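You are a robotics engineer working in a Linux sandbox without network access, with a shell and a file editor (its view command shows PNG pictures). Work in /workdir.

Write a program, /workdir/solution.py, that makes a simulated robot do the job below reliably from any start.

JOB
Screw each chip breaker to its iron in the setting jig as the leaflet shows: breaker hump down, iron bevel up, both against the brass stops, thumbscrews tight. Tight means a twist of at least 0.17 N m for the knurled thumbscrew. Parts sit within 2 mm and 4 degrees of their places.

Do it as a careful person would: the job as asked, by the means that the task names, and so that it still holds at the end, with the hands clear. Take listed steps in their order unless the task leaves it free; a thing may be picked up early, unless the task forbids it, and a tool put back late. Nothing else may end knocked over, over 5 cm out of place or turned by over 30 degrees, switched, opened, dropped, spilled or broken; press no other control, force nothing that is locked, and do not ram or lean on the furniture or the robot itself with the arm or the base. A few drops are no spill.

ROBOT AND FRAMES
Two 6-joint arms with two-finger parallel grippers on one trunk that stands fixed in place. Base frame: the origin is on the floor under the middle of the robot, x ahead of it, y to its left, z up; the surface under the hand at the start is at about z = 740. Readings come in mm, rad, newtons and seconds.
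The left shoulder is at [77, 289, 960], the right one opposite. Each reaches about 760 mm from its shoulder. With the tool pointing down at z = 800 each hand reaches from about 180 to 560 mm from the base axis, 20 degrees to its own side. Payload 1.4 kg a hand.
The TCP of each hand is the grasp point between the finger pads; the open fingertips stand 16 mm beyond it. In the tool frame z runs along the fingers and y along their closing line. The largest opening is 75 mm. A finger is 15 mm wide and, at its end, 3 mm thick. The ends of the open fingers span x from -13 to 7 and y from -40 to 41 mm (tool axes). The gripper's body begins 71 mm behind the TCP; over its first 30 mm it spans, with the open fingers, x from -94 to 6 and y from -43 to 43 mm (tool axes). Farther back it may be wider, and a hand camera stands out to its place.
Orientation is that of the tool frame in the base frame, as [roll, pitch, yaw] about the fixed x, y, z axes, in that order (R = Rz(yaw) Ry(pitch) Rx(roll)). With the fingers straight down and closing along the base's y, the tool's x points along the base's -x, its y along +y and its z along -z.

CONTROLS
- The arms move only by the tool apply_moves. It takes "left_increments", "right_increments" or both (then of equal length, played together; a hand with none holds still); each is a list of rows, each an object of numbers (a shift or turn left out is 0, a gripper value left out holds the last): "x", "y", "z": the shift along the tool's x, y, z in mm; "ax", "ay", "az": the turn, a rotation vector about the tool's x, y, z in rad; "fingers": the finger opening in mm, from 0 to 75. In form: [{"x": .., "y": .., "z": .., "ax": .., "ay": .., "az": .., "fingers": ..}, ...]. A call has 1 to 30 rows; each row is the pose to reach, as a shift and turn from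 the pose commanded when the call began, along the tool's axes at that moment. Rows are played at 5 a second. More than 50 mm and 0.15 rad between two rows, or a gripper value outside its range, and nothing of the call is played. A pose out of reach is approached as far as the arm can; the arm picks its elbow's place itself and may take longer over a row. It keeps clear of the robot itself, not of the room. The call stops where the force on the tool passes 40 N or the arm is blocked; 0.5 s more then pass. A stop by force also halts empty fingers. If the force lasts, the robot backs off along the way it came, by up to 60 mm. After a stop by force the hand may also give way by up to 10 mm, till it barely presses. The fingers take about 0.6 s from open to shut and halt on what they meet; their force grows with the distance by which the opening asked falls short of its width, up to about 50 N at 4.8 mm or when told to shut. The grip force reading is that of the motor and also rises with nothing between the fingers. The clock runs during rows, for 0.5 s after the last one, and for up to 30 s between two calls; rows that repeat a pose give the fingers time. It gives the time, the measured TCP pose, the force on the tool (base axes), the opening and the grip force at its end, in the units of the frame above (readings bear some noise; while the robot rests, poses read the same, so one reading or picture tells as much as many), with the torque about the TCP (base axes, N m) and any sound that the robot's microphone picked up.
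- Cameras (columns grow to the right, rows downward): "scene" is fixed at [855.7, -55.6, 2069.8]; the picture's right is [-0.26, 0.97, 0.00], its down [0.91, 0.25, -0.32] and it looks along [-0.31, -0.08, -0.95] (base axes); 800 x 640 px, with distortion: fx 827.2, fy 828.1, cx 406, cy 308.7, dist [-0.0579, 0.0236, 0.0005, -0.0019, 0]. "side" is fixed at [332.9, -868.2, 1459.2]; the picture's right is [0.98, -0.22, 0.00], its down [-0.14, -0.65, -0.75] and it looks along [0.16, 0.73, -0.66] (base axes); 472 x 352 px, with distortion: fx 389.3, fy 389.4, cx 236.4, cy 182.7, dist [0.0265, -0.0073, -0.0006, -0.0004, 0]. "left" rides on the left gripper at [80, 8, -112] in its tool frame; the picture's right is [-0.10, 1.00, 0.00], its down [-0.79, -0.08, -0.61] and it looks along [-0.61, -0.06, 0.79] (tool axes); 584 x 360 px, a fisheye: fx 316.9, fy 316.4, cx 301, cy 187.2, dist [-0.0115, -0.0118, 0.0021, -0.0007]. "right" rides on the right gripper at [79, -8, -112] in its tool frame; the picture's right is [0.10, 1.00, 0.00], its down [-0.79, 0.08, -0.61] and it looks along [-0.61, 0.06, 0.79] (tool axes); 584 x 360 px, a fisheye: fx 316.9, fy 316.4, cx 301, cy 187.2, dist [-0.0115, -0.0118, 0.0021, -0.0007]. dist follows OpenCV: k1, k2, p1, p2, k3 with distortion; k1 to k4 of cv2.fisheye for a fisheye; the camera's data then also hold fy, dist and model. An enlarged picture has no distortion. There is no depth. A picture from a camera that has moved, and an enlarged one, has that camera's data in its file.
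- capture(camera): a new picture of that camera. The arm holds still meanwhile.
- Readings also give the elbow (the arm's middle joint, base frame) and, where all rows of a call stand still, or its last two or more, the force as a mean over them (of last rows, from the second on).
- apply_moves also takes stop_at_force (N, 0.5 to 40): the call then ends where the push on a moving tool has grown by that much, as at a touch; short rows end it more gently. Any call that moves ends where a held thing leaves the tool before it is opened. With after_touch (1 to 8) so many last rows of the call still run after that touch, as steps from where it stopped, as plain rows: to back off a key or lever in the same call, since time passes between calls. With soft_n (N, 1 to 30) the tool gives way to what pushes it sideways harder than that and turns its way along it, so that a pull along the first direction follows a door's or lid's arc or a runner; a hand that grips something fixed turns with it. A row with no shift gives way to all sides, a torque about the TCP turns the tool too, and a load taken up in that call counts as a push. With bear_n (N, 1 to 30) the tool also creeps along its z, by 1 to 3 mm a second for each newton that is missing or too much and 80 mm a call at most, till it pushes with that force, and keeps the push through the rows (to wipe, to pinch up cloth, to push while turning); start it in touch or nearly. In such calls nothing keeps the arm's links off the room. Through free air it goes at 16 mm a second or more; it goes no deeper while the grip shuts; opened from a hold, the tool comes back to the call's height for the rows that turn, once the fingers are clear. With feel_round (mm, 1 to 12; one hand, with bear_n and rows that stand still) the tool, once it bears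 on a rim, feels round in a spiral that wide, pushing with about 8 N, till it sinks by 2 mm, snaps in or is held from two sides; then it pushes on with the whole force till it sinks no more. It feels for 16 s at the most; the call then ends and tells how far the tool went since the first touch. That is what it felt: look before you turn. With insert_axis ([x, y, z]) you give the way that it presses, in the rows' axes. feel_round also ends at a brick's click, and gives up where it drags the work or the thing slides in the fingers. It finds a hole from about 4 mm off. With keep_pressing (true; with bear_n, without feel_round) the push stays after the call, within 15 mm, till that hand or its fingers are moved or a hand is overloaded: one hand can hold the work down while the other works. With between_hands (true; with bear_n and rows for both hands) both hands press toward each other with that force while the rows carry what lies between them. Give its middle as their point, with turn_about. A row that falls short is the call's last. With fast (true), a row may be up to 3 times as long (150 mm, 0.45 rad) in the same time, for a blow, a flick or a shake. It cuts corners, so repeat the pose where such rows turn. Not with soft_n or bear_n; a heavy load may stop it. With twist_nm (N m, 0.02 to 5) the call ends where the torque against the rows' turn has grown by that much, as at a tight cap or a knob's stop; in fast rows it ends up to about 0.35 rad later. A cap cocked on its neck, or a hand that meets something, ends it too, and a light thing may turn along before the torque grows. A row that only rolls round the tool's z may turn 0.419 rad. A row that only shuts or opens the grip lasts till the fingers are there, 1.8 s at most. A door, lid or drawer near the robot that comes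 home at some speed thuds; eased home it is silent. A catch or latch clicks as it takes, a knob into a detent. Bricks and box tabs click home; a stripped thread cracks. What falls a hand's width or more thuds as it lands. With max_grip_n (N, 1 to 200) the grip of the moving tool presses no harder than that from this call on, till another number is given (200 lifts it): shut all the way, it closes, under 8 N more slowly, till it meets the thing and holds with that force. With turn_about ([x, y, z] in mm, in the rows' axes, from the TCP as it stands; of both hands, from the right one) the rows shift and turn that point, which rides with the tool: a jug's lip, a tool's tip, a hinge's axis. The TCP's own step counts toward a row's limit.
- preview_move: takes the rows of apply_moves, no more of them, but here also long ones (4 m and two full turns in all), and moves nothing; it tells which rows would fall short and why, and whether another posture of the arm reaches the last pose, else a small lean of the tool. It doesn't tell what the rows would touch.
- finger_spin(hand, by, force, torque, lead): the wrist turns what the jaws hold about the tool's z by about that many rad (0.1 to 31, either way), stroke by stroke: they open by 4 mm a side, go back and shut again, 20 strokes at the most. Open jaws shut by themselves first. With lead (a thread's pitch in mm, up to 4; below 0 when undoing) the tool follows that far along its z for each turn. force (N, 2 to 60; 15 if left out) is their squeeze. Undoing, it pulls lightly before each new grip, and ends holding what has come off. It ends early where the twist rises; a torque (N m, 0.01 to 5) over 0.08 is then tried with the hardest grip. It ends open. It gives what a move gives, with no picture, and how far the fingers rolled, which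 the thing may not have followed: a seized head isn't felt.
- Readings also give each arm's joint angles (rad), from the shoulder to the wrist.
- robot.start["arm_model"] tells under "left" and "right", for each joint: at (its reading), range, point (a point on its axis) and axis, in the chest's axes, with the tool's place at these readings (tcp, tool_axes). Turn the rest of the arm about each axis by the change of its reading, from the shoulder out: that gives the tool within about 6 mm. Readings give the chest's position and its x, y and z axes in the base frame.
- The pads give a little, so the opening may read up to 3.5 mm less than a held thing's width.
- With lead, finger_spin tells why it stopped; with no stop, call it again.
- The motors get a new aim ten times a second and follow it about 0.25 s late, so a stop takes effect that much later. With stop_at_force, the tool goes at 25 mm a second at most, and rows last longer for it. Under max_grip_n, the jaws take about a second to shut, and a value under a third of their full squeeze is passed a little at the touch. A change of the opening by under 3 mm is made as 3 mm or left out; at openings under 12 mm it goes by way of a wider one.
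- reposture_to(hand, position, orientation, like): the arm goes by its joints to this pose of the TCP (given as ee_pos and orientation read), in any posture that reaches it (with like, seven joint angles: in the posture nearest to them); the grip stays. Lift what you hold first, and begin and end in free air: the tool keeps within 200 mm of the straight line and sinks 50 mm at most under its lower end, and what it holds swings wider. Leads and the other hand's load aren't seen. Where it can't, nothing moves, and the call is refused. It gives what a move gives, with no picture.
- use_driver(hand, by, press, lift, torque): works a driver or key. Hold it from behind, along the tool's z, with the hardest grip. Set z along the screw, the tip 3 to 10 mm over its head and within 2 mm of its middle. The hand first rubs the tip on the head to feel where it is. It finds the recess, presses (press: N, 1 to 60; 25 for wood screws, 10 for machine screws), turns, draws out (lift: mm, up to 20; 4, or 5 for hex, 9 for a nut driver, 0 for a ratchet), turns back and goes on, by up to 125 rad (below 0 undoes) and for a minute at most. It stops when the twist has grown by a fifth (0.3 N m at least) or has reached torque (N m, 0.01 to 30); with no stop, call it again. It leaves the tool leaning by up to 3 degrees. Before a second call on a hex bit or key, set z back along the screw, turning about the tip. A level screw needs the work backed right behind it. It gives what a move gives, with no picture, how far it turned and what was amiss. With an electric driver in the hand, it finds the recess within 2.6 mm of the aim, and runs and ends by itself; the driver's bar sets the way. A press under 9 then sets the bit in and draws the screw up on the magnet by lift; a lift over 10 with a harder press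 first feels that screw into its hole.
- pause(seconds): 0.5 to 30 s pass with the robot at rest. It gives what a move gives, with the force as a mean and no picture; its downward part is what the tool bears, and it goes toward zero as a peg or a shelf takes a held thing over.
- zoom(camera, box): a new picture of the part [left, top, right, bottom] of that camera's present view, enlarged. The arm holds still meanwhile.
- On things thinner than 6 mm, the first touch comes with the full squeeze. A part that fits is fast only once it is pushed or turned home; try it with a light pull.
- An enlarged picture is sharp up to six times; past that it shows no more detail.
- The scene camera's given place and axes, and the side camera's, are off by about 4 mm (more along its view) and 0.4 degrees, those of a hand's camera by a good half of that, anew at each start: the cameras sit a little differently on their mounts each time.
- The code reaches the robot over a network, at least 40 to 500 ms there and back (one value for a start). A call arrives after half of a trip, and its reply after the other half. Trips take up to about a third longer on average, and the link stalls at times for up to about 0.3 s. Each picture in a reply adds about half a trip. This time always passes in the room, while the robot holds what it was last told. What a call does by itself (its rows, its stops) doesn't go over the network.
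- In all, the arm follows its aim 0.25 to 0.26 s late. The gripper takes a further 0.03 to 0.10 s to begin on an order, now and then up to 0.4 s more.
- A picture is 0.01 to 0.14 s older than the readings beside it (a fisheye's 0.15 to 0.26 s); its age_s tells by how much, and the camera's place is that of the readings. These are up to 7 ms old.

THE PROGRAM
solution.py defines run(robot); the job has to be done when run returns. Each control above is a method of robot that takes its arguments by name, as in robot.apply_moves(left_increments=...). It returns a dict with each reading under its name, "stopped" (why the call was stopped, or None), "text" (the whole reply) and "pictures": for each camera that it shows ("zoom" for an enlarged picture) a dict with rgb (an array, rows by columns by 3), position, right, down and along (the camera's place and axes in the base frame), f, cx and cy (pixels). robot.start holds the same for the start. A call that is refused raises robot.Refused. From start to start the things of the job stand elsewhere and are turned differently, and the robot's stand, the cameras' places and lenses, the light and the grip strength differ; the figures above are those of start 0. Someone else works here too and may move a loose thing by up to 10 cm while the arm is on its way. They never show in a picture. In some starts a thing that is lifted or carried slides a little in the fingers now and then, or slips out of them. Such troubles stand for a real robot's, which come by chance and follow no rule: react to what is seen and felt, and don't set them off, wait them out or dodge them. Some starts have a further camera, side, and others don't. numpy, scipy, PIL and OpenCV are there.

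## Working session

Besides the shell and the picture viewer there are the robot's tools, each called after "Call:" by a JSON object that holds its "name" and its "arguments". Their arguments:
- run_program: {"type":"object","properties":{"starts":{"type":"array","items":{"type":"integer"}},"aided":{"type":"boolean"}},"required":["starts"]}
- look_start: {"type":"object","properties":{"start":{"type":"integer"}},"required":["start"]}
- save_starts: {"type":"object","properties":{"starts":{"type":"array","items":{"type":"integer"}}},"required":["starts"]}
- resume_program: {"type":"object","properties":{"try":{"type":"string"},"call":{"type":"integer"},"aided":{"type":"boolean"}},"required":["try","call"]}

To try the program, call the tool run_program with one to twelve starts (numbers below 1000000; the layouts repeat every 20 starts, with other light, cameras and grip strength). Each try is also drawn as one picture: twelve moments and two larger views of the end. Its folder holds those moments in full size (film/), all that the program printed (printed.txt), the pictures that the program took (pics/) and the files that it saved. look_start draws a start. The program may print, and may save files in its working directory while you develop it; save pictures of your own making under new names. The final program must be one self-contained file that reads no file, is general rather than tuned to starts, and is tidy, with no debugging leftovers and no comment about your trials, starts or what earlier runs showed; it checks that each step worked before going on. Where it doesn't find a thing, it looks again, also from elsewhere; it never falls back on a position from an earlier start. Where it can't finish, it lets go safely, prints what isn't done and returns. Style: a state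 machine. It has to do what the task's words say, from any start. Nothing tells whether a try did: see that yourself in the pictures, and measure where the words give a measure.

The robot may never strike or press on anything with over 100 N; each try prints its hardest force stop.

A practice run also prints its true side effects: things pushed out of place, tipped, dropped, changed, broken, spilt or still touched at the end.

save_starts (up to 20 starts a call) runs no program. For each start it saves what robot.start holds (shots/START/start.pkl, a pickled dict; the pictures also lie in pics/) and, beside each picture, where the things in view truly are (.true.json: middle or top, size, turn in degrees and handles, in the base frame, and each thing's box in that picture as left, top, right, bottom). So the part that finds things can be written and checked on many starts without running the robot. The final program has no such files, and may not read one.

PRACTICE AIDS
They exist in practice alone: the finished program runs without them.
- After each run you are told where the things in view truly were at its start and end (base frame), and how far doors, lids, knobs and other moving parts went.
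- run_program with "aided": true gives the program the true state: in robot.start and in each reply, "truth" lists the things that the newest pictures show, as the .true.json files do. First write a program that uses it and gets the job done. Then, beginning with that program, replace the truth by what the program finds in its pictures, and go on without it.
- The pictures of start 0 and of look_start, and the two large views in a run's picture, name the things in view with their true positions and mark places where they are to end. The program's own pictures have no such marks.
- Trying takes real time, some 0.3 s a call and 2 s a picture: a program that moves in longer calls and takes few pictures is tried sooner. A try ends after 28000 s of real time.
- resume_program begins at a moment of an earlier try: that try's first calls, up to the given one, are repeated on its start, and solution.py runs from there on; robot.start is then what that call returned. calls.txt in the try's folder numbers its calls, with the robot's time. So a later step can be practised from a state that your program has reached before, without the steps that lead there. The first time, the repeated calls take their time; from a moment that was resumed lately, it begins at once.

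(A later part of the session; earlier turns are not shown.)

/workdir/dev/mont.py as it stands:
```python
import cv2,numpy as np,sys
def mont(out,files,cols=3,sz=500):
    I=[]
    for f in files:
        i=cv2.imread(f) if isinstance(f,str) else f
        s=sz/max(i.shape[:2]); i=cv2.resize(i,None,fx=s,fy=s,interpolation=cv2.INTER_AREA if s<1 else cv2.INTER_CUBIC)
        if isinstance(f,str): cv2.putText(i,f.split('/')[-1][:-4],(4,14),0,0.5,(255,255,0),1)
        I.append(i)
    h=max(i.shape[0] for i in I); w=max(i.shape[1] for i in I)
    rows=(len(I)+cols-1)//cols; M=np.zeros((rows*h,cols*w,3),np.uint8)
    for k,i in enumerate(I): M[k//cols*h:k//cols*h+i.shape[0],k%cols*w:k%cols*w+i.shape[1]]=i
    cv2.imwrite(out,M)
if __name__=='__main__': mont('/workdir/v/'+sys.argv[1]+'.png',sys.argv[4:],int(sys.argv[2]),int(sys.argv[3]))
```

```bash
cd /workdir; cat src/b_vision.py
```

```text
# --------------------------------------------------------------------------------- vision

Fit = namedtuple("Fit", "change information matched share")
Sight = namedtuple("Sight", "view channel edges placing")


def camera_place(picture):
    axes = np.array([picture["right"], picture["down"], picture["along"]]).T
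    return pose(Rotation.from_matrix(axes).as_matrix(), picture["position"])


def lens_pixels(lens, points):
    """Where points, given in the camera's axes, lie in its picture."""
    x, y, z = np.moveaxis(points, -1, 0)
    k = lens.get("dist")
    if lens.get("model") == "fisheye":
        radius = np.hypot(x, y) + 1e-12
        angle = np.arctan2(radius, z)
        scale = angle * np.polyval([k[3], k[2], k[1], k[0], 1], np.minimum(angle, 1.3) ** 2) / radius
        x, y = x * scale, y * scale
    else:
        x, y = x / np.maximum(z, 1e-3), y / np.maximum(z, 1e-3)
        if k is not None:
            square = np.minimum(x * x + y * y, 1.0)
            scale = np.polyval([k[4], k[1], k[0], 1], square)
            x, y = (x * scale + 2 * k[2] * x * y + k[3] * (square + 2 * x * x),
                    y * scale + 2 * k[3] * x * y + k[2] * (square + 2 * y * y))
    return np.stack([lens["f"] * x + lens["cx"], lens.get("fy", lens["f"]) * y + lens["cy"]], -1)


def sample(image, pixels):
    pixels = np.float32(np.clip(pixels, -5e3, 5e3))
    return cv2.remap(image, pixels[..., 0], pixels[..., 1], cv2.INTER_LINEAR,
                     borderMode=cv2.BORDER_REPLICATE)


def blurred(image, sigma):
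    return cv2.GaussianBlur(image, (0, 0), sigma)


class View:
    """A picture, with its camera's place in the station's frame.

    Things may hide each other in it, and so may the robot's own bodies, given in the camera's frame.
    """

    def __init__(self, picture, camera, place, own=(), things=(), wood=None):
        self.lens, self.camera, self.place = picture, camera, place
        self.own, self.things, self.wood = own, things, wood
        self.rgb = blurred(np.float32(picture["rgb"]), 0.7)
        self.size = np.array(self.rgb.shape[1::-1])
        self.brightness = self.rgb.mean(2)

    @cached_property
    def steel(self):
        """Above 0 on steel and below it on wood and brass."""
        return 1.5 * (self.rgb[..., 2] * self.wood[0] / self.wood[2] / 1.35 - self.rgb[..., 0])

    @cached_property
    def brass(self):
        """About 50 on brass, however it is lit, and about 0 or less on all else."""
        red, green, blue = np.moveaxis(np.log((self.rgb + 4) / (self.wood + 4)), -1, 0)
        red = np.where(self.rgb[..., 0] > 245, np.maximum(red, green), red)
        brass = 300 * (green - 0.6 * red - 0.4 * blue)
        glare = np.minimum(self.rgb[..., 1] - self.rgb[..., 2], 50)
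        return np.where(self.rgb[..., 1] > 235, np.maximum(brass, glare), brass)

    def wood_colour(self):
        """The table's colour round the jig, as this camera gives it."""
        points = level_grid((-330, 20), (-200, 190), 0.5, 8.0).reshape(-1, 3)
        points = points[self.shows(points) & (STATION.room(points) > 4)]
        if len(points) < 20:
            raise Trouble("the table round the jig isn't in view")
        return np.median(sample(self.rgb, self.pixels(points)[None])[0], 0)

    def pixels(self, points):
        return lens_pixels(self.lens, carry(inverse(self.place), points))

    def ray(self, pixel):
        point = Z.copy()
        for _ in range(25):
            point[:2] += (pixel - lens_pixels(self.lens, point)) / self.lens["f"]
        return unit(self.place[:3, :3] @ point)

    def box_round(self, point, radius):
        """The part of the picture to enlarge for what lies within a radius of a point."""
        half = radius * self.lens["f"] / np.linalg.norm(point - self.place[:3, 3])
        half = np.clip(half * self.size / self.size[1], self.size / 12, self.size / 2.2)
        middle = np.clip(self.pixels(point), half, self.size - half)
        return [int(each) for each in (*(middle - half), *(middle + half))]

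    def frames(self, points, border=6):
        pixels = self.pixels(points)
        return ((pixels > border) & (pixels < self.size - border)).all(-1)

    def clear(self, points, but=None, beyond=False):
        """Which points no hand or part hides; with beyond, none may lie behind them either."""
        eye = self.place[:3, 3]
        bodies = [(thing.body, thing.place) for thing in self.things
                  if thing is not but and thing.place is not None]
        bodies += [(body, self.place @ place) for body, place in self.own]
        result = np.ones(len(points), bool)
        for body, place in bodies:
            distance, _ = body.hit(carry(inverse(place), eye), (points - eye) @ place[:3, :3])
            result &= np.isinf(distance) if beyond else distance > 0.998
        return result

    def shows(self, points, but=None):
        eye = self.place[:3, 3]
        return (self.frames(points) & self.clear(points, but)
                & (STATION.hit(eye, points - eye)[0] > 0.998))

    def plan(self, image, grid):
        """The picture's values at a grid of points, as if seen from above."""
        return sample(image, self.pixels(grid))


class Portrait:
    """What a view shows round a spot, redrawn to one scale as by a camera aimed straight at it."""

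    SCALE, HALF = 4, 30

    def __init__(self, view, spot, but):
        self.eye, ray = view.place[:3, 3], spot - view.place[:3, 3]
        across = unit(np.cross(view.place[:3, 1], ray))
        self.axes = np.array([np.cross(unit(ray), across), across, unit(ray)])
        self.distance = np.linalg.norm(ray)
        span = (-self.HALF, self.HALF)
        grid = spot + level_grid(span, span, 0.0, 1 / self.SCALE) @ self.axes
        self.colours = np.dstack([view.plan(view.brass, grid).clip(-10, 60),
                                  100 * np.log(view.plan(view.rgb, grid) + 15)])
        front = grid[::self.SCALE, ::self.SCALE]
        front = front + 9 * unit(self.eye - front)
        shown = view.shows(front.reshape(-1, 3), but).reshape(front.shape[:2])
        self.shown = cv2.resize(np.float32(shown), grid.shape[:2])
        self.softened = {}

    def pixels(self, points):
        local = (points - self.eye) @ self.axes.T
        return self.SCALE * (self.HALF + self.distance * local[..., 1::-1] / local[..., 2:])

    def steps(self, starts, ends, width):
        """Across some lines: the steps in brass and in colour, and the length that is in view."""
        if width not in self.softened:
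            self.softened[width] = blurred(self.colours, 0.7 * width * self.SCALE)
        starts, ends = self.pixels(starts), self.pixels(ends)
        middles, left = (starts + ends) / 2, unit(ends - starts)[..., ::-1] * (1, -1) * width * self.SCALE
        step = sample(self.softened[width], middles + left) - sample(self.softened[width], middles - left)
        length = np.linalg.norm(ends - starts, axis=-1) / self.SCALE * sample(self.shown, middles)
        return step[..., 0], np.linalg.norm(step[..., 1:], axis=-1), length


def level_grid(x_range, y_range, height, step):
    x, y = np.meshgrid(np.arange(*x_range, step), np.arange(*y_range, step), indexing="ij")
    return np.stack([x, y, np.full(x.shape, height)], -1)


def station_edges(view):
    """The station's outlines where dark wood meets pale wood in this view."""
    points, along, first, second, owner = STATION_EDGES
    eye = view.place[:3, 3]
    rays = points - eye
    keep = (((dot(first, rays) < 0) != (dot(second, rays) < 0)) & view.frames(points)
            & np.isin(STATION.stuff[owner], (DARK, RAIL)))
    points, along, rays, owner = points[keep], along[keep], rays[keep], owner[keep]
    outward = unit(np.cross(along, rays))
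    outward *= np.sign(dot(outward, (first + second)[keep]))[:, None]
    distance = np.linalg.norm(rays, axis=1)
    aside = outward * distance[:, None] * 3 / view.lens["f"]
    reached, grazed = STATION.hit(eye, rays + outward * 0.05)
    behind = STATION.stuff[STATION.hit(eye, rays + aside)[1]]
    dark = STATION.stuff[owner] == DARK
    keep = ((reached > 1 - 0.6 / distance) & (STATION.hit(eye, rays - aside)[1] == owner)
            & (STATION.stuff[grazed] == behind)
            & np.where(dark, np.isin(behind, (TABLE, PALE, RAIL)), behind == DARK)
            & view.clear(points + aside, beyond=True) & view.clear(points - aside))
    return Edges(points[keep], along[keep], np.where(dark[:, None], outward, -outward)[keep])


def edge_pixels(sight, change):
    """The edge points in the picture, with the directions along and up each edge."""
    place, lens, edges = sight.placing(change), sight.view.lens, sight.edges
    pixels = lens_pixels(lens, carry(place, edges.points))
    along = unit(lens_pixels(lens, carry(place, edges.points + 0.1 * edges.along)) - pixels)
    rising = lens_pixels(lens, carry(place, edges.points + 0.1 * edges.rising)) - pixels
    across = along[:, ::-1] * (-1, 1)
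    return pixels, along, across * np.sign(dot(across, rising))[:, None]


def pixel_slopes(sight, change):
    """How each edge point moves in the picture with each of the six numbers of a change."""
    steps = np.diag([1e-2] * 3 + [1e-4] * 3)
    pixels = [lens_pixels(sight.view.lens, carry(sight.placing(change + step), sight.edges.points))
              for step in np.r_[np.zeros((1, 6)), steps]]
    return np.stack([(pixels[i + 1] - pixels[0]) / steps[i, i] for i in range(6)], -1)


def step_height(difference):
    """A plain channel's steps count with their sign, steps in colour by their size."""
    return difference if difference.ndim == 2 else np.linalg.norm(difference, axis=-1)


def edge_offsets(sight, change, reach):
    """For each edge point: how far off the picture's edge lies, its strength and direction."""
    pixels, along, across = edge_pixels(sight, change)
    run = np.arange(-reach - 2, reach + 2.1, 0.5)
    line = pixels[:, None] + across[:, None] * run[:, None]
    profile = sum(sample(sight.channel, line + k * along[:, None]) for k in (-1, 0, 1)) / 3
    rise = step_height(np.roll(profile, -2, 1) - np.roll(profile, 2, 1))
    peaks = (rise >= np.roll(rise, 1, 1)) & (rise >= np.roll(rise, -1, 1)) & (abs(run) <= reach)
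    best = np.where(peaks, rise * np.exp(-0.5 * (run / reach) ** 2), -1).argmax(1)
    best, rows = np.clip(best, 2, len(run) - 3), np.arange(len(pixels))
    before, top, after = (rise[rows, best + k] for k in (-2, 0, 2))
    offset = run[best] + np.clip((before - after) / (2 * (before - 2 * top + after) - 1e-9), -1, 1)
    return offset, np.where(peaks[rows, best], top, 0), across


def fit_edges(sights_at, spread, reaches, change=np.zeros(6)):
    """The likeliest change of a place, given its spread and the edges seen in some views."""
    stiffness, information, matched, share = np.linalg.inv(spread), np.zeros((6, 6)), 0, 0.0
    for reach in reaches:
        sights = [sight for sight in sights_at(change) if len(sight.edges.points) > 3]
        if not sights:
            return Fit(change, information * 0, 0, 0.0)
        offsets, strengths, slopes = [], [], []
        for sight in sights:
            offset, strength, across = edge_offsets(sight, change, reach)
            offsets.append(offset)
            strengths.append(strength)
            slopes.append(np.einsum("ni,nij->nj", across, pixel_slopes(sight, change)))
        offsets, strengths, slopes = map(np.concatenate, (offsets, strengths, slopes))
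        trust, step = np.clip((strengths - 3) / 6, 0, 1), np.zeros(6)
        for width in (reach, reach / 2, reach / 4, reach / 4):
            weight = trust / (1 + ((offsets - slopes @ step) / width) ** 2)
            information = slopes.T @ (slopes * weight[:, None])
            step = np.linalg.solve(information + stiffness,
                                   slopes.T @ (weight * offsets) - stiffness @ change)
        change = change + step
        matched = int(((abs(offsets - slopes @ step) < 0.8) & (strengths > 4)).sum())
        share = matched / len(offsets)
    return Fit(change, information, matched, share)


def likely_changes(sight, spread, count):
    """Some different changes, drawn from the spread, that lay the edges near the picture's."""
    few = np.linspace(0, len(sight.edges.points) - 1, 160).astype(int)
    sight = sight._replace(edges=Edges(*(each[few] for each in sight.edges)))
    pixels, _, across = edge_pixels(sight, np.zeros(6))
    slopes = pixel_slopes(sight, np.zeros(6))
    root = np.linalg.cholesky(spread)
    sway = np.linalg.svd(np.einsum("ni,nij->nj", across, slopes) @ root)[1] / np.sqrt(len(few))
    tries = int(np.clip(np.prod(np.maximum(2.5 * sway, 1)), 50, 25000))
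    changes = 1.2 * np.random.default_rng(0).normal(size=(tries, 6)) @ root.T
    soft = blurred(sight.channel, np.clip(sway[0] / 7, 1.5, 3.0))
    places = pixels + (changes @ slopes.reshape(-1, 6).T).reshape(tries, -1, 2)
    rise = step_height(sample(soft, places + 1.5 * across) - sample(soft, places - 1.5 * across))
    picked = []
    for index in np.argsort(-np.clip(rise, -20, 20).mean(1))[:200]:
        if all(np.abs(places[index] - places[other]).mean() > 3 for other in picked):
            picked.append(index)
    return changes[picked[:count]]


def search_edges(sights_at, spread, count=3):
    """Like fit_edges, for a place that may lie many pixels off."""
    sight = max(sights_at(np.zeros(6)), key=lambda each: len(each.edges.points))
    starts = [np.zeros(6)]
    if len(sight.edges.points) > 10:
        starts += list(likely_changes(sight, spread, count))
    stiffness = np.linalg.inv(spread)
    best = max((fit_edges(sights_at, spread, (6, 4, 3), start) for start in starts),
               key=lambda fit: fit.matched - fit.change @ stiffness @ fit.change)
    return fit_edges(sights_at, spread, (3, 2), best.change)


def match_station(view, pivot, spread, count=3):
    """Corrects the view's place, about the pivot, by the station's edges in its picture."""
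    mount = inverse(pivot) @ view.place

    def sights_at(change):
        view.place = moved(pivot, change) @ mount
        return [Sight(view, view.brightness, station_edges(view),
                      lambda each: inverse(moved(pivot, each) @ mount))]

    fit = search_edges(sights_at, spread, count) if count else fit_edges(sights_at, spread, (4, 3, 2))
    view.place = moved(pivot, fit.change) @ mount
    return fit


def station_pattern(step, half):
    """The station from above, about its middle: -1 for dark wood, 1 for the pale wood round it."""
    grid = level_grid((-half, half + 1), (-half, half + 1), 200.0, step) + STATION_MIDDLE * (1, 1, 0)
    eye = STATION_MIDDLE + 1e5 * Z
    stuff = STATION.stuff[STATION.hit(eye, grid.reshape(-1, 3) - eye)[1]].reshape(grid.shape[:2])
    return np.float32(stuff != DARK) - blurred(np.float32(stuff != DARK), 10 / step)


STATION_MIDDLE = np.array([-130.0, -20.0, 18.0])


def station_guesses(picture, count=3):
    """The likeliest places of the station in the base frame, from a picture of the whole table."""
    step, half = 4.0, 340
    view = View(picture, "scene", camera_place(picture))
    grid = level_grid((-150, 1150), (-850, 850), TABLE_HEIGHT + STATION_MIDDLE[2], step)
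    light = np.log(view.plan(blurred(view.brightness, 1.0), grid) + 10)
    detail = np.clip(light - blurred(light, 10 / step), -0.4, 0.4)
    pattern, found = station_pattern(step, half), []
    middle = len(pattern) // 2
    for degrees in range(-180, 180, 2):
        turned = cv2.warpAffine(pattern, cv2.getRotationMatrix2D((middle, middle), degrees, 1),
                                pattern.shape)
        _, score, _, (column, row) = cv2.minMaxLoc(cv2.matchTemplate(detail, turned, cv2.TM_CCORR))
        found.append((score, pose(turn_about(Z, degrees * DEG), grid[row + middle, column + middle])
                      @ pose(position=-STATION_MIDDLE)))
    return [place for _, place in sorted(found, key=lambda each: -each[0])[:count]]
```

```bash
cd /workdir; cat src/c_things.py; cat dev/lib.py; cat dev/sm dev/lg; ls runs | tail -8
```

```text
# ---------------------------------------------------------------------- plates and screws

Sighting = namedtuple("Sighting", "place rating")
LOOSE = spread_of(1.5, 1.5, 1.5, 1.5)


def joined(parts):
    return Edges(*(np.concatenate(each) for each in zip(*parts)))


def chosen(edges, keep):
    return Edges(*(each[keep] for each in edges))


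def rim(corners, step=2.0):
    """Edge points along a level line of corners that has its thing on the left."""
    parts = []
    for start, end in zip(corners[:-1], corners[1:]):
        points = spaced(np.array(start, float), np.array(end, float), step, 1.0)
        along = np.tile(unit(np.subtract(end, start)), (len(points), 1))
        parts.append(Edges(points, along, np.cross(Z, along)))
    return joined(parts)


def arc(middle, radius, first=0.0, last=2 * np.pi, step=1.5):
    """Edge points on a level circle, rising outward."""
    angles = np.linspace(first, last, int((last - first) * radius / step) + 2)[1:-1]
    outward = np.stack([np.cos(angles), np.sin(angles), 0 * angles], -1)
    return Edges(middle + radius * outward, np.cross(Z, outward), outward)


def gripping(yaw, lean, depth):
    """The hand with the middle of its fingertips so far past the origin."""
    return pose(hand_axes(yaw, lean)) @ shift(x=-1.0, z=depth - FINGERTIP)


class Thing:
    """A loose part of the job. Its place is None while it isn't known.

    Its holds are places of the hand in its own frame, a row for each way to hold it.
    """

    place, seated = None, False

    def visible(self, view, place, edges):
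        points, rising = carry(place, edges.points), edges.rising @ place[:3, :3].T
        points = points + 0.4 * unit(view.place[:3, 3] - points)
        return chosen(edges, view.shows(points, self) & view.clear(points - 1.5 * rising, self))

    def measure(self, view, start, spread):
        """The thing's place by its edges, where the start is known to within a spread."""
        def sights_at(change):
            return [Sight(view, channel, self.visible(view, moved(start, change), edges),
                          lambda each: inverse(view.place) @ moved(start, each))
                    for channel, edges in self.outlines(view, moved(start, change))]

        fit = search_edges(sights_at, spread + LOOSE)
        ray = np.r_[start[:3, 3] - view.place[:3, 3], 0, 0, 0] * self.SIZE_DOUBT
        noise = (np.linalg.inv(fit.information / 9 + np.linalg.inv(100 * LOOSE))
                 + np.outer(ray, ray) + spread_of(0.3, 0.3, 0.3, 0.3))
        weights = np.linalg.solve(spread + noise, fit.change)
        change = spread @ weights if fit.change @ weights < 25 else fit.change
        return Sighting(moved(start, change), fit.share * min(1, fit.matched / 30))


class Plate(Thing):
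    """A breaker or an iron. Its frame lies in the middle of its top face, x toward its edge."""

    THICKNESS, HOLE_BACK, SIZE_DOUBT, GRIP_FORCE = 3.0, 75.0, 0.005, 200

    def __init__(self, bay, is_iron):
        self.bay, self.is_iron, self.width, self.opening = bay, is_iron, bay.width, bay.width + 14
        self.name = f"{bay.name} {'iron' if is_iron else 'chip breaker'}"
        self.front, half = (bay.iron_length if is_iron else 118.0) / 2, bay.width / 2
        front, (taper, inset) = self.front, (24, 10) if is_iron else (16, 8)
        side = [(-front, half - inset), (taper - front, half), (front, half)]
        self.body = Body([prism(side + [(x, -y) for x, y in side[::-1]], 2, -self.THICKNESS, 0)])
        self.corners = self.body.prisms[0].corners
        self.seat = shift(bay.setback * is_iron - front - 0.4, bay.y,
                          BAR_TOP + self.THICKNESS * (1 + is_iron))

        flat = side[:2] + [(front - (6 if is_iron else 20), half)]
        rims = [rim([(x, y, 0) for x, y in flat[::-1]] + [(x, -y, 0) for x, y in flat])]
        if is_iron:
            back, mouth, gap = 36.25 - front, front - 34.0, 5.25
            rims += [arc((back, 0, 0), gap, np.pi / 2, 3 * np.pi / 2),
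                     arc((mouth, 0, 0), 8.0, -2.3, 2.3),
                     rim([(back, gap, 0), (mouth - 6, gap, 0)]),
                     rim([(mouth - 6, -gap, 0), (back, -gap, 0)])]
        else:
            back, mouth, gap = front - self.HOLE_BACK, front - self.HOLE_BACK, 4.0
            rims.append(arc((back, 0, 0), gap))
        ends = ((front, -self.THICKNESS), (front - 6, 0)) if is_iron else ((front, 0),)
        self.rims = [joined(rims + [rim([(x, -half, z), (x, half, z)])]) for x, z in ends]

        def face(step):
            points = level_grid((-front, front), (-half, half), 0.0, step).reshape(-1, 3)
            x, y, _ = points.T
            slot = is_iron & (np.hypot(x - x.clip(back, mouth), y) < gap)
            return points[(self.body.room(points) < 0.1) & ~slot]

        self.skin, self.dots = face(0.7), face(2.9)

        along, yaw, lean, depth = grid_of(
            np.arange(-44, 45, 4), (0, np.pi), np.array([-20, -10, 0, 10, 20, 28, 35, 42]) * DEG,
            (8.0, 5.5, 2.7))
        keep = (abs(along) < front - 24) & ((depth > 3) | (abs(lean) < 0.2))
        depth = np.where(depth > 3, depth, depth - 6 * abs(np.sin(lean)))
        self.holds = (shift(along, 0, -depth) @ gripping(yaw, lean, 0))[keep, None]
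        self.hold_costs = ((along / 30) ** 2 + 2 * (lean - 12 * DEG) ** 2
                           + np.interp(depth, (2.7, 5.5, 8), (7, 0.5, 0)))[keep]

    def outlines(self, view, place):
        eye = carry(inverse(place), view.place[:3, 3])
        bevel_hidden = self.is_iron and eye[2] < (self.front - 6 - eye[0]) / 2
        return [(view.steel, self.rims[int(bevel_hidden)])]

    def resting(self, place, ground):
        """Where the plate comes to lie when it is let down at a place."""
        level = pose(turn_about(Z, np.arctan2(place[1, 0], place[0, 0])), place[:3, 3] * (1, 1, 0))
        hump = np.maximum(3 - abs(self.dots[:, 0] - self.front + 10) / 3, 0) * (not self.is_iron)
        under = self.dots + np.outer(ground.at(carry(level, self.dots), -2) + hump, Z)
        planes = ConvexHull(np.r_[under, [-100 * Z]]).equations
        planes = planes[planes[:, 2] > 0.3]
        plane = planes[np.argmin(-planes[:, 3] / planes[:, 2])]
        return level @ pose(turn(np.cross(Z, plane[:3])), (self.THICKNESS - plane[3] / plane[2]) * Z)

    def guesses(self, view, ground):
        """Places where the view shows steel of about the plate's shape."""
        step, height, middle = 2.0, 19.0, int(self.front / 2) + 7
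        grid = level_grid((-450, 120), (-500, 500), height, step)
        points = grid.reshape(-1, 3)
        seen = view.frames(points) & (points[:, 0] > TABLE_EDGE_X) & (points[:, 0] < 60)
        seen[seen] = view.clear(points[seen], self)
        steel = np.float32(np.clip(view.plan(view.steel, grid) / 15, -1, 1) * seen.reshape(len(grid), -1))
        inside = np.zeros((2 * middle + 1,) * 2, np.float32)
        inside[tuple(np.int32(np.round(self.skin[:, :2] / step + middle)).T)] = 1
        around = cv2.dilate(inside, np.ones((5, 5))) - inside
        pattern, found = inside / inside.sum() - around / around.sum(), []
        for degrees in range(0, 360, 3):
            turned = cv2.warpAffine(pattern, cv2.getRotationMatrix2D((middle, middle), degrees, 1),
                                    pattern.shape)
            _, score, _, (column, row) = cv2.minMaxLoc(cv2.matchTemplate(steel, turned, cv2.TM_CCORR))
            found.append((score, pose(turn_about(Z, degrees * DEG), grid[row + middle, column + middle])))
        places, eye = [], view.place[:3, 3]
        for score, place in sorted(found, key=lambda each: -each[0]):
            if score > 0.8 and all(np.dot(apart(place, other), (1, 60)) > 25 for other in places):
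                places.append(place)
        for place in places[:3]:
            ray = place[:3, 3] - eye
            rise = self.resting(place, ground)[2, 3] - height
            yield self.resting(pose(position=ray * rise / ray[2]) @ place, ground)

    def sighting(self, view, ground, near=None):
        """The best match of the lying plate in a view: near a place, or else anywhere."""
        guesses = self.guesses(view, ground) if near is None else [self.resting(near, ground)]
        best = Sighting(None, 0.0)
        for guess in guesses:
            place, rating = self.measure(view, guess, spread_of(3, 0.3, 0.3, 2))
            rating -= max(0, abs(place[2, 3] - self.resting(place, ground)[2, 3]) - 4) / 15
            best = max(best, Sighting(place, rating), key=lambda each: each.rating)
        return best

    def lies_firmly(self, places, ground):
        """Lets level places down on the station; tells which are then borne all round."""
        points = carry(places, self.dots)
        tops = ground.at(points, 4).max(1)
        borne = abs(STATION_RELIEF.at(points) - tops[:, None]) < 0.3
        quarters = [(borne & (self.dots[:, :2] * signs > 7).all(1)).any(1)
                    for signs in product((1, -1), (1, -1))]
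        places[:, 2, 3] = tops + self.THICKNESS
        return np.all(quarters, 0) & (points[..., 0].min(1) > TABLE_EDGE_X - 30)

    def rests(self, ground):
        """Raised places where the plate may be laid down for a new hold."""
        found = []
        for yaw in np.arange(8) * np.pi / 4:
            x, y = grid_of(np.arange(-270, -20, 15), np.arange(-280, 270, 15))
            places = shift(x, y) @ pose(turn_about(Z, yaw))
            for place in places[self.lies_firmly(places, ground) & (places[:, 2, 3] > JIG_TOP + 4)]:
                if place[2, 3] < 40 and all(np.dot(apart(place, other), (1, 60)) > 40 for other in found):
                    found.append(place)
        return found


class Screw(Thing):
    """A thumbscrew. Its frame lies in the middle of its head, z pointing away from the shank."""

    RADIUS, HALF_HEAD, SHANK_RADIUS, TIP, GRIP_FORCE = 11.25, 5.0, 3.8, 12.3, 30
    PITCH, TURNS, TIGHT_HEIGHT = 1.0, 3.0, 35.0
    TILTS = np.array([0, 45, 90, 180]) * DEG
    name, width, opening = "thumbscrew", 2 * RADIUS, 35.0
    bay, turns, tight = None, 0.0, False

    def __init__(self):
        def rings(radius, heights):
            return np.concatenate([arc(z * Z, radius, step=0.7).points for z in heights])

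        ends = (self.HALF_HEAD, -self.HALF_HEAD)
        self.body = Body([prism(arc(0 * Z, self.RADIUS + 0.6, step=6).points[:, :2], 2, *ends[::-1]),
                          box(-4, 4, -4, 4, -self.TIP, -self.HALF_HEAD)])
        self.corners = np.r_[rings(self.RADIUS, ends)[::7], rings(self.SHANK_RADIUS, [-self.TIP])[::4]]
        self.skin = np.concatenate([rings(self.RADIUS, np.arange(-5, 5, 0.7)),
                                    rings(self.SHANK_RADIUS, np.arange(-self.TIP, -5, 0.7))]
                                   + [rings(radius, ends) for radius in np.arange(0.5, 11, 0.7)])
        self.lines, self.parts = self.outline()
        lean, depth = grid_of(np.arange(-135, 180, 7.5) * DEG, (5.0, 3.0, 1.5))
        self.holds = gripping(np.arange(36) * 10 * DEG, lean[:, None], depth[:, None])
        self.hold_costs = np.interp(depth, (1.5, 3, 5), (1, 0.3, 0))

    def attitudes(self, count):
        """The ways a screw lies: on its shank, its head's face, its rim, or rim and shank."""
        azimuth, tilt = grid_of(np.arange(count) * 2 * np.pi / count, self.TILTS[1:3])
        return np.r_[turn_about(Y, self.TILTS[::3]), turn_about(Z, azimuth) @ turn_about(Y, tilt)]

    def resting_heights(self, places, ground):
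        points = carry(places, self.corners)
        return places[..., 2, 3] + (ground.at(points, -3) - points[..., 2]).max(-1)

    def outline(self):
        """The lines seen of a screw from its +x side and above, each with the brass on its left."""
        def half(radius, z, first, count=14):
            angles = (first + np.linspace(0, 180, count + 1)) * DEG
            return np.stack([radius * np.cos(angles), radius * np.sin(angles), z + 0 * angles], -1)

        def flank(radius, top, bottom):
            arch = half(radius, bottom, -90, int(radius * 1.3))
            return np.r_[np.linspace(arch[0] + (top - bottom) * Z, arch[0], 4, endpoint=False), arch,
                         np.linspace(arch[-1], arch[-1] + (top - bottom) * Z, 5)[1:]]

        top, bottom = self.HALF_HEAD, 0.6 - self.HALF_HEAD
        lines = (half(self.RADIUS, top, 90), flank(self.RADIUS, top, bottom), half(self.RADIUS, top, -90),
                  flank(self.SHANK_RADIUS, bottom, -self.TIP))
        return (np.concatenate([np.stack([line[:-1], line[1:]]) for line in lines], 1),
                np.concatenate([[index] * (len(line) - 1) for index, line in enumerate(lines)]))

    def evidence(self, portrait, places, width):
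        """How well a portrait bears out each place: in mm of outline, and as a share of it."""
        middle, axis = places[:, :3, 3], places[:, :3, 2]
        sight = unit(portrait.eye - middle)
        rise = dot(axis, sight)[:, None]
        up, slant = axis * np.sign(rise), np.sqrt(np.maximum(1 - rise ** 2, 0))
        across = unit(np.cross(up, sight))
        crease, shank = self.parts == 2, self.parts == 3
        lines = self.lines[:, None] * np.where(shank, np.sign(rise), 1)[..., None]
        starts, ends = middle[:, None] + lines @ np.stack([np.cross(across, up), across, up], 1)
        brass, colour, length = portrait.steps(starts, ends, width)
        x, y, z = self.lines.mean(0).T
        on_head = shank & (np.hypot(x - (self.HALF_HEAD + z) * slant / (abs(rise) + 1e-6), y) < self.RADIUS)
        length *= ~(on_head & (rise > 0)) * np.where(crease, np.minimum(x * slant / 3, 1), 1)
        colour = colour / (colour + 12)
        seen = np.where(crease | on_head, colour, 0.75 * brass / (abs(brass) + 8) + 0.35 * colour)
        return (length * (seen - 0.4)).sum(1), (length * seen).sum(1) / np.maximum(length.sum(1), 35)

    def best_place(self, portrait, places, spread, doubt):
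        """Breeds places from the likeliest so far, by ever smaller changes drawn from a spread."""
        chance, root = np.random.default_rng(0), np.linalg.cholesky(spread)
        for step, width in enumerate((1.5, 1.0, 1.0, 0.6, 0.6, 0.45, 0.45, 0.45)):
            scores = self.evidence(portrait, places, width)[0] - doubt(places)
            best = places[np.argsort(-scores)[:25]]
            changes = 0.8 * 0.7 ** step * chance.normal(size=(250, 6)) @ root.T
            places = np.r_[best, moved(np.repeat(best, 10, 0), changes)]
        return Sighting(best[0], self.evidence(portrait, best[:1], 0.45)[1][0])

    def measure(self, view, start, spread):
        """The screw's place by its outline, where the start is known to within a spread."""
        def doubt(places):
            changes = change_between(start, places)
            return 0.5 * dot(changes @ np.linalg.inv(spread), changes)

        changes = np.random.default_rng(0).normal(size=(600, 6)) @ np.linalg.cholesky(spread).T
        return self.best_place(Portrait(view, start[:3, 3], self), moved(start, changes), spread, doubt)

    def spots(self, view, ground):
        """Where patches of brass of about a screw's size lie that aren't accounted for."""
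        mask = cv2.morphologyEx(np.uint8(blurred(view.brass, 1.0) > 22), cv2.MORPH_OPEN, np.ones((3, 3)))
        _, _, stats, middles = cv2.connectedComponentsWithStats(mask)
        eye = view.place[:3, 3]
        known = [each.place[:3, 3] for each in view.things
                 if isinstance(each, Screw) and each is not self and each.place is not None]
        for area, middle in zip(stats[1:, cv2.CC_STAT_AREA], middles[1:]):
            ray = view.ray(middle)
            line = eye + np.outer((np.arange(55.0, 3, -1) - eye[2]) / min(ray[2], -0.1), ray)
            spot = line[np.argmax(line[:, 2] <= ground.at(line, -3) + 12)]
            area = area * (np.linalg.norm(spot - eye) / view.lens["f"]) ** 2
            if (80 < area < 1400 and TABLE_EDGE_X < spot[0] < 60 and abs(spot[1]) < NEIGHBOURS_Y
                    and STATION.stuff[STATION.hit(eye, ray[None])[1][0]] != BRASS
                    and all(np.linalg.norm(line - each, axis=1).min() > 12 for each in known)):
                yield spot

    def sighting(self, view, ground, near):
        """The best match of the screw in a view, lying in any way near a place."""
        def doubt(places):
            tilts = np.arccos(places[:, 2, 2].clip(-1, 1))
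            odd = abs(tilts[:, None] - self.TILTS).min(1) / (2.5 * DEG)
            afloat = (places[:, 2, 3] - self.resting_heights(places, ground)) / 1.0
            return np.log(1 + odd ** 2) + 1.5 * np.log(1 + afloat ** 2)

        portrait = Portrait(view, near[:3, 3], self)
        spots = near[:3, 3] + level_grid((-8, 9), (-8, 9), 0.0, 2.0).reshape(-1, 3) @ portrait.axes
        attitudes = np.r_[self.attitudes(16), near[None, :3, :3]]
        places = pose(attitudes[:, None], spots).reshape(-1, 4, 4)
        rays = places[:, :3, 3] - portrait.eye
        rise = self.resting_heights(places, ground) - places[:, 2, 3]
        places[:, :3, 3] += rays * (rise / rays[:, 2])[:, None]
        upright = places[:, 2, 2] > 0.99
        along = np.r_[3 * portrait.axes[2], 0, 0, 0]
        spread = spread_of(1.2, 1.0, 5, 10) + np.outer(along, along)
        found = [self.best_place(portrait, places[keep], spread, doubt) for keep in (upright, ~upright)]
        return max(found, key=lambda each: self.evidence(portrait, each.place[None], 0.45)[0]
                   - doubt(each.place[None]))

    def rests(self, ground):
        """Free places where the screw may be set down for a new hold."""
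        spots = level_grid((-315, -235), (-180, 181), 0.0, 15.0).reshape(-1, 3)
        spots = spots[ground.at(spots, 28) < 1]
        found = [pose(position=hole + self.TIP * Z) for hole in HOLDER_HOLES
                 if ground.at(hole, 25) < HOLDER_TOP + 1]
        for spot in spots[np.linspace(0, len(spots) - 1, min(4, len(spots))).astype(int)]:
            places = pose(np.delete(self.attitudes(4), 1, 0), spot)
            places[:, 2, 3] = self.resting_heights(places, ground)
            found += list(places)
        return found
import glob,sys,pickle,json,time
_src=''.join(open(f).read() for f in sorted(glob.glob('/workdir/src/[a-z]_*.py')))
import os; _p=f"/tmp/_sol{abs(hash(len(_src)))}.py"; open(_p,"w").write(_src); exec(compile(_src,_p,"exec"),globals())
np.set_printoptions(linewidth=200,suppress=True,precision=2)
from mont import mont
def shot(s): return pickle.load(open(f'/workdir/shots/{s}/start.pkl','rb'))
def shot_truth(s):
    T=[]
    for f in glob.glob(f'/workdir/shots/{s}/pics/*.true.json'):
        t=json.load(open(f)); t=t if isinstance(t,list) else t.get('things',t)
        T+=[x for x in t if not any(y['centre']==x['centre'] for y in T)]
    return T
NB={0:(510,110),1:(510,160),2:(460,160),3:(360,160),4:(560,60),5:(410,110),6:(460,110),7:(510,260),8:(410,110),9:(410,160),10:(510,60),11:(460,110),12:(510,160),13:(460,210),14:(410,210),15:(460,110),16:(460,210),17:(560,210),18:(510,110),19:(460,160)}
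def Jof(s): return np.array([NB[s%20][0]+115.3,NB[s%20][1]-240,740])
def overlay(view,pts,sc=1,im=None,col=(0,255,0)):
    if im is None: im=cv2.resize(np.uint8(view.rgb[...,::-1]),None,fx=sc,fy=sc,interpolation=cv2.INTER_CUBIC)
    if len(pts):
      for u in (view.pixels(pts)+.5)*sc-.5:
        if abs(u).max()<5000: cv2.circle(im,(int(round(u[0]*16)),int(round(u[1]*16))),12,col,-1,cv2.LINE_AA,4)
    return im
from rec import load
def views_of(run):
    L=load('/workdir/runs/'+run); pics={}; out=[]; truth=None; wood={}
    for n,k,d in L:
        if k=='call':
            truth=d[2].get('truth') or truth
            if d[2].get('pictures'): pics[n]=list(d[2]['pictures'].values())[0]
        if k=='view':
            v=View(pics[n],d['place'],(hand_body(d['opening']),inverse(d['mount'])) if 'mount' in d else None,[])
            if d['arm'] not in wood: wood[d['arm']]=v.wood_colour()
            v.wood=wood[d['arm']]; v.n=n; v.d=d; v.truth=truth; v.tag=d['tag']; out.append(v)
    return out
def truth_plate(P,truth,J):
    t=[t for t in truth if t['name']==P.name.replace(' iron',' plane iron')]
    if not t: return None
    t=t[0]; c=np.array(t['centre'])-J; return pose(turn_about(Z,(t['yaw']+180)*DEG),(c[0],c[1],t['foot_top_z'][1]-740))
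PLATES=[Plate(b,i) for i in(False,True) for b in BAYS]
def show(v,items,sc=1,im=None):
    for th,pl in items:
        for ch,e in th.outlines(v,pl): im=overlay(v,carry(pl,th.visible(v,pl,e).points),sc,im,(0,255,0) if ch.ndim==2 else (255,0,255))
    return im if im is not None else overlay(v,[],sc)
#!/usr/bin/env python3
import sys,glob,re
for pre in sys.argv[1:]:
  for d in sorted(glob.glob('/workdir/runs/'+pre+'*')):
    try: L=open(d+'/log.txt').read().split('\n')
    except Exception: print(d,'no log'); continue
    o=[]; fails=0; k=0
    for l in L:
        m=re.match(r'\[(\d+) (\d+)\] (.*)',l)
        if not m: continue
        n,t,x=m.groups(); w=x.split()
        if w[0] in('GRASP','DRAG'):
            nm=w[1][0]+w[2] if w[1]!='screw' else 'S'; o.append(f"{n}:{'D' if w[0]=='DRAG' else ''}{nm}{w[3 if nm!='S' else 2]}")
        elif w[0]=='REACH_SCREW': o.append(f'{n}:T')
        elif w[0]=='SEARCH': o.append(f'{n}:search')
        elif w[0]=='TROUBLE':
            k+=1
            if k<7: o.append(f"[{n} {' '.join(w[1:])[:75]}]")
        elif w[0]=='STOPPED' and 'torque' not in x: o.append(f'<{n} {x[8:40]}>')
        elif w[0] in('END','CRASH'): o.append(f'{x} t={t}')
        elif 'FAIL' in x: fails+=1
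    print(d.split('/')[-1],' '.join(o if len(o)<45 else o[:40]+['...']+o[-2:]),'learnfail',fails)
#!/bin/bash
# lg RUN FROM TO [pattern-to-drop]
awk -v a=$2 -v b=$3 '{n=substr($1,2)+0; if(n>=a&&n<=b)print}' /workdir/runs/$1*/log.txt | grep -v "${4:-learn . ok\|CHOOSE$}" | cut -c1-${W:-165}
020_start45
020_start69
020_start90
021_start0
021_start3
022_start0
023_start0
023_start3
```

View /workdir/start0/pics/000_scene.png

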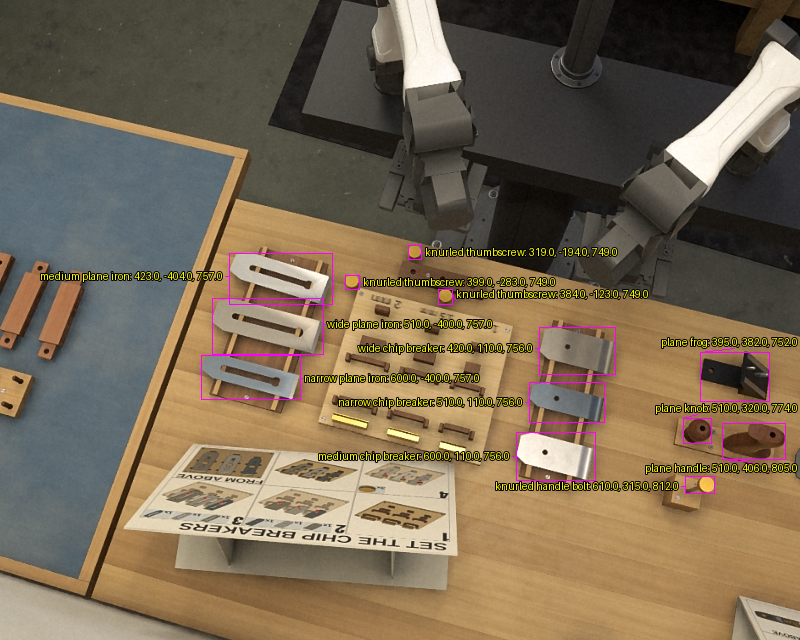

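```bash
cd /workdir; dev/sm 023; grep -n "REACH_SCREW\|stroke\|TROUBLE\|LEAVE" runs/023_start0/log.txt | cut -c1-170 | head -70; cat dev/cl.py
```

```text
023_start0 30:wBr 67:nBr 105:DmBl 122:mBr 160:wIr 197:mIr 227:mIr 330:nIr 363:nIr 400:Sr 435:T 548:Sr 582:T 695:Sr 730:T [750 turn_screw the thumbscrew isn't between the fingers] 752:T [760 reach_screw the thumbscrew doesn't stand in its hole] 762:search 774:Sr 809:T <823 stopped in row 6 (right hand): t> [828 leave_screw the thumbscrew is gone from its hole] 834:Sr 869:T [879 reach_screw the thumbscrew doesn't stand in its hole] 934:Sr 978:Sr 1012:T [1033 turn_screw the thumbscrew isn't between the fingers] 1035:T [1042 reach_screw the thumbscrew doesn't stand in its hole] 1048:Sr 1097:Sr 1146:Sr 1181:T 1183:T 1185:T 1199:Sr 1238:T ... <1380 stopped in row 6 (right hand): t> END troubles 23 moves 71 tight 2 real 1854 cpu 208 t=2577 learnfail 8
023_start3 45:wBr 82:nBr 120:mBl 158:mIr 187:mIr 219:wIr 257:nIr 289:nIr 328:Sl [333 grasp the thumbscrew has moved] 335:search 348:Sr 381:T 546:Sr 582:T 717:Sr 755:Sr 790:T END troubles 1 moves 15 tight 3 real 1283 cpu 71 t=1723 learnfail 3
266:[435 913] REACH_SCREW
272:[450 944]   stroke 0.00 (-76 -1 50 yaw44 lean12 cant-0) T [0.05 0.17 0.04] F [3. 1. 2.] true(-76 0 34 y206 t0 top43)
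274:[454 956]   stroke 0.21 (-77 -2 49 yaw44 lean12 cant-0) T [-0.07  0.16  0.05] F [5. 3. 2.] true(-75 0 34 y129 t0 top43)
276:[458 967]   stroke 0.43 (-77 -2 49 yaw44 lean12 cant-0) T [ 0.05 -0.08  0.02] F [-4. -2.  1.] true(-75 0 34 y53 t0 top42)
278:[463 980]   stroke 0.64 (-77 -1 49 yaw44 lean12 cant-0) T [0.06 0.19 0.06] F [2. 0. 1.] true(-75 0 34 y336 t0 top42)
280:[469 994]   stroke 0.86 (-78 -2 50 yaw44 lean12 cant-0) T [-0.06  0.22  0.01] F [4. 1. 4.] true(-75 0 33 y259 t0 top42)
283:[477 1010]   stroke 1.07 (-77 -2 48 yaw44 lean12 cant-0) T [-0.08  0.13  0.03] F [5. 3. 0.] true(-76 0 33 y182 t1 top42)
285:[483 1024]   stroke 1.29 (-76 -2 48 yaw44 lean12 cant-0) T [0.08 0.01 0.  ] F [-10.  -4.  -0.] true(-75 0 33 y105 t0 top42)
287:[489 1039]   stroke 1.50 (-76 -1 49 yaw44 lean12 cant-0) T [-0.01  0.23  0.04] F [6. 2. 3.] true(-75 0 33 y28 t0 top41)
289:[494 1052]   stroke 1.72 (-77 -1 48 yaw44 lean12 cant-0) T [0.   0.11 0.02] F [ 1.  0. -0.] true(-75 0 33 y311 t0 top41)
291:[500 1065]   stroke 1.93 (-77 -1 48 yaw44 lean12 cant-0) T [0.03 0.13 0.04] F [6. 1. 1.] true(-76 0 33 y235 t1 top41)
294:[506 1079]   stroke 2.15 (-76 -1 49 yaw44 lean12 cant-0) T [0.06 0.19 0.03] F [4. 1. 4.] true(-75 0 32 y157 t0 top41)
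296:[512 1093]   stroke 2.36 (-77 -2 48 yaw44 lean12 cant-0) T [-0.03  0.03  0.04] F [-8. -3.  0.] true(-75 0 32 y80 t0 top41)
298:[518 1107]   stroke 2.58 (-76 -1 48 yaw44 lean13 cant-0) T [-0.01  0.2   0.04] F [6. 2. 2.] true(-75 0 32 y2 t0 top40)
300:[523 1120]   stroke 2.80 (-77 -2 47 yaw44 lean12 cant-0) T [0.03 0.12 0.07] F [-6. -3. -0.] true(-76 0 32 y286 t0 top40)
303:[529 1133]   stroke 3.01 (-74 -2 48 yaw97 lean12 cant-0) T [-0.01 -0.05 -0.05] F [-6. -2.  0.] true(-76 0 32 y262 t0 top40)
307:[537 1145]   stroke 3.08 (-74 -1 48 yaw118 lean12 cant0) T [-0.01 -0.07 -0.16] F [-7. -2.  0.] true(-75 0 32 y255 t0 top40)
308:[538 1147] LEAVE_SCREW
330:[582 1212] REACH_SCREW
336:[599 1244]   stroke 0.00 (-78 -90 50 yaw41 lean12 cant-0) T [0.01 0.02 0.02] F [-1. -1.  0.] true(-76 -88 34 y4 t0 top43)
338:[604 1257]   stroke 0.22 (-77 -89 50 yaw41 lean12 cant-0) T [0.07 0.17 0.04] F [ 4. -0.  0.] true(-75 -88 34 y287 t0 top43)
340:[609 1270]   stroke 0.43 (-77 -89 50 yaw41 lean12 cant-0) T [0.06 0.07 0.04] F [-2. -1.  0.] true(-75 -88 34 y210 t0 top42)
342:[613 1281]   stroke 0.65 (-76 -89 49 yaw41 lean12 cant-0) T [0.01 0.06 0.04] F [ 3. -0. -2.] true(-75 -88 34 y134 t0 top42)
344:[618 1294]   stroke 0.86 (-77 -89 49 yaw41 lean12 cant-0) T [0.1  0.23 0.03] F [5. 1. 1.] true(-76 -88 34 y57 t1 top42)
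347:[625 1309]   stroke 1.07 (-77 -90 49 yaw41 lean12 cant-0) T [-0.01  0.21  0.02] F [6. 1. 1.] true(-75 -88 33 y340 t0 top42)
349:[630 1321]   stroke 1.29 (-77 -89 49 yaw41 lean12 cant-0) T [0.11 0.15 0.01] F [ 5. -0.  1.] true(-76 -88 33 y264 t0 top42)
351:[636 1335]   stroke 1.50 (-77 -90 48 yaw41 lean12 cant-0) T [ 0.   -0.08  0.04] F [-2. -0. -3.] true(-75 -88 33 y187 t0 top42)
353:[641 1348]   stroke 1.72 (-77 -90 48 yaw41 lean12 cant-0) T [0.   0.2  0.07] F [ 1. -0.  1.] true(-75 -88 32 y110 t0 top41)
355:[647 1362]   stroke 1.94 (-77 -90 48 yaw40 lean12 cant-0) T [0.01 0.11 0.08] F [4. 0. 0.] true(-76 -88 32 y32 t0 top41)
358:[653 1376]   stroke 2.15 (-76 -90 47 yaw41 lean12 cant-0) T [0.   0.04 0.04] F [ 1.  1. -0.] true(-76 -88 32 y316 t0 top41)
360:[659 1390]   stroke 2.37 (-77 -90 48 yaw41 lean12 cant0) T [-0.01  0.19  0.  ] F [4. 1. 0.] true(-76 -88 32 y239 t0 top41)
362:[664 1402]   stroke 2.58 (-77 -90 47 yaw41 lean12 cant-0) T [0.02 0.08 0.03] F [5. 2. 0.] true(-75 -88 32 y162 t0 top40)
364:[670 1416]   stroke 2.80 (-77 -89 47 yaw41 lean12 cant0) T [ 0.02 -0.08  0.04] F [-3. -1. -1.] true(-75 -88 31 y85 t0 top40)
367:[675 1428]   stroke 3.01 (-74 -90 47 yaw94 lean12 cant-0) T [ 0.04 -0.08 -0.05] F [-2. -0.  0.] true(-75 -88 31 y61 t0 top40)
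371:[683 1440]   stroke 3.08 (-74 -90 49 yaw114 lean12 cant-0) T [ 0.03 -0.17 -0.12] F [-7. -1. -0.] true(-75 -88 32 y57 t0 top40)
372:[684 1442] LEAVE_SCREW
394:[730 1512] REACH_SCREW
400:[745 1539]   stroke 0.00 (-71 79 56 yaw49 lean29 cant-1) T [-0.15 -0.31  0.06] F [4. 2. 4.] true(-65 84 43 y51 t5 top53)
402:[750 1548] TROUBLE turn_screw the thumbscrew isn't between the fingers
406:[752 1552] REACH_SCREW
412:[760 1558] TROUBLE reach_screw the thumbscrew doesn't stand in its hole
440:[809 1636] REACH_SCREW
447:[823 1659]   stroke 0.00 (-68 80 61 yaw70 lean29 cant-1) T [-0.1   0.14 -0.09] F [4. 2. 8.] true(-71 85 39 y80 t11 top50)
448:[824 1661] LEAVE_SCREW
451:[828 1665] TROUBLE leave_screw the thumbscrew is gone from its hole
473:[869 1727] REACH_SCREW
478:[879 1745] TROUBLE reach_screw the thumbscrew doesn't stand in its hole
557:[1012 1972] REACH_SCREW
563:[1028 1999]   stroke 0.00 (-76 77 56 yaw50 lean35 cant-2) T [-0.13 -0.31  0.04] F [2. 2. 4.] true(-72 81 46 y38 t5 top56)
565:[1033 2008] TROUBLE turn_screw the thumbscrew isn't between the fingers
569:[1035 2012] REACH_SCREW
574:[1042 2018] TROUBLE reach_screw the thumbscrew doesn't stand in its hole
597:[1082 2076] TROUBLE approach no clear way for the right arm
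629:[1136 2159] TROUBLE approach no clear way for the right arm
654:[1181 2226] REACH_SCREW
655:[1181 2226] TROUBLE reach_screw no clear way for the right arm
659:[1183 2232] REACH_SCREW
660:[1183 2232] TROUBLE reach_screw no clear way for the right arm
664:[1185 2235] REACH_SCREW
669:[1193 2249] TROUBLE reach_screw the thumbscrew doesn't stand in its hole
693:[1238 2312] REACH_SCREW
699:[1254 2339]   stroke 0.00 (-81 75 53 yaw50 lean39 cant-0) T [0.05 0.06 0.02] F [4. 0. 1.] true(-77 76 43 y335 t4 top53)
701:[1260 2352]   stroke 0.15 (-76 76 56 yaw51 lean40 cant-2) T [-0.26 -0.03  0.04] F [2. 1. 2.] true(-74 79 47 y282 t5 top57)
703:[1265 2361] TROUBLE turn_screw the thumbscrew isn't between the fingers
707:[1267 2365] REACH_SCREW
713:[1275 2371] TROUBLE reach_screw the thumbscrew doesn't stand in its hole
717:[1277 2377] TROUBLE choose no way is known to fetch the thumbscrew
728:[1285 2396] TROUBLE choose no way is known to fetch the thumbscrew
739:[1296 2423] TROUBLE choose no way is known to fetch the thumbscrew
764:[1342 2500] REACH_SCREW
from harness import *
run=os.path.basename(glob.glob('/workdir/runs/'+sys.argv[1]+'*')[0]); a,b=map(int,sys.argv[2:4])
for n,k,d in load('/workdir/runs/'+run):
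    if k=='call' and a<=n<=b and d[0]=='apply_moves':
        h='right' if 'right_increments' in d[1] else 'left'; rows=d[1][h+'_increments']; r=d[2]
        print(n,h[0],len(rows),np.array([rows[-1][x] for x in('x','y','z','ax','ay','az')]),r[h+'_ee_pos'],np.array(r[h+'_joint angles'])[[0,1,3,4,5,6]],'F',r[h+'_force'],'T',r[h+'_wrist_torque'],r[h+'_grip_width'])
```

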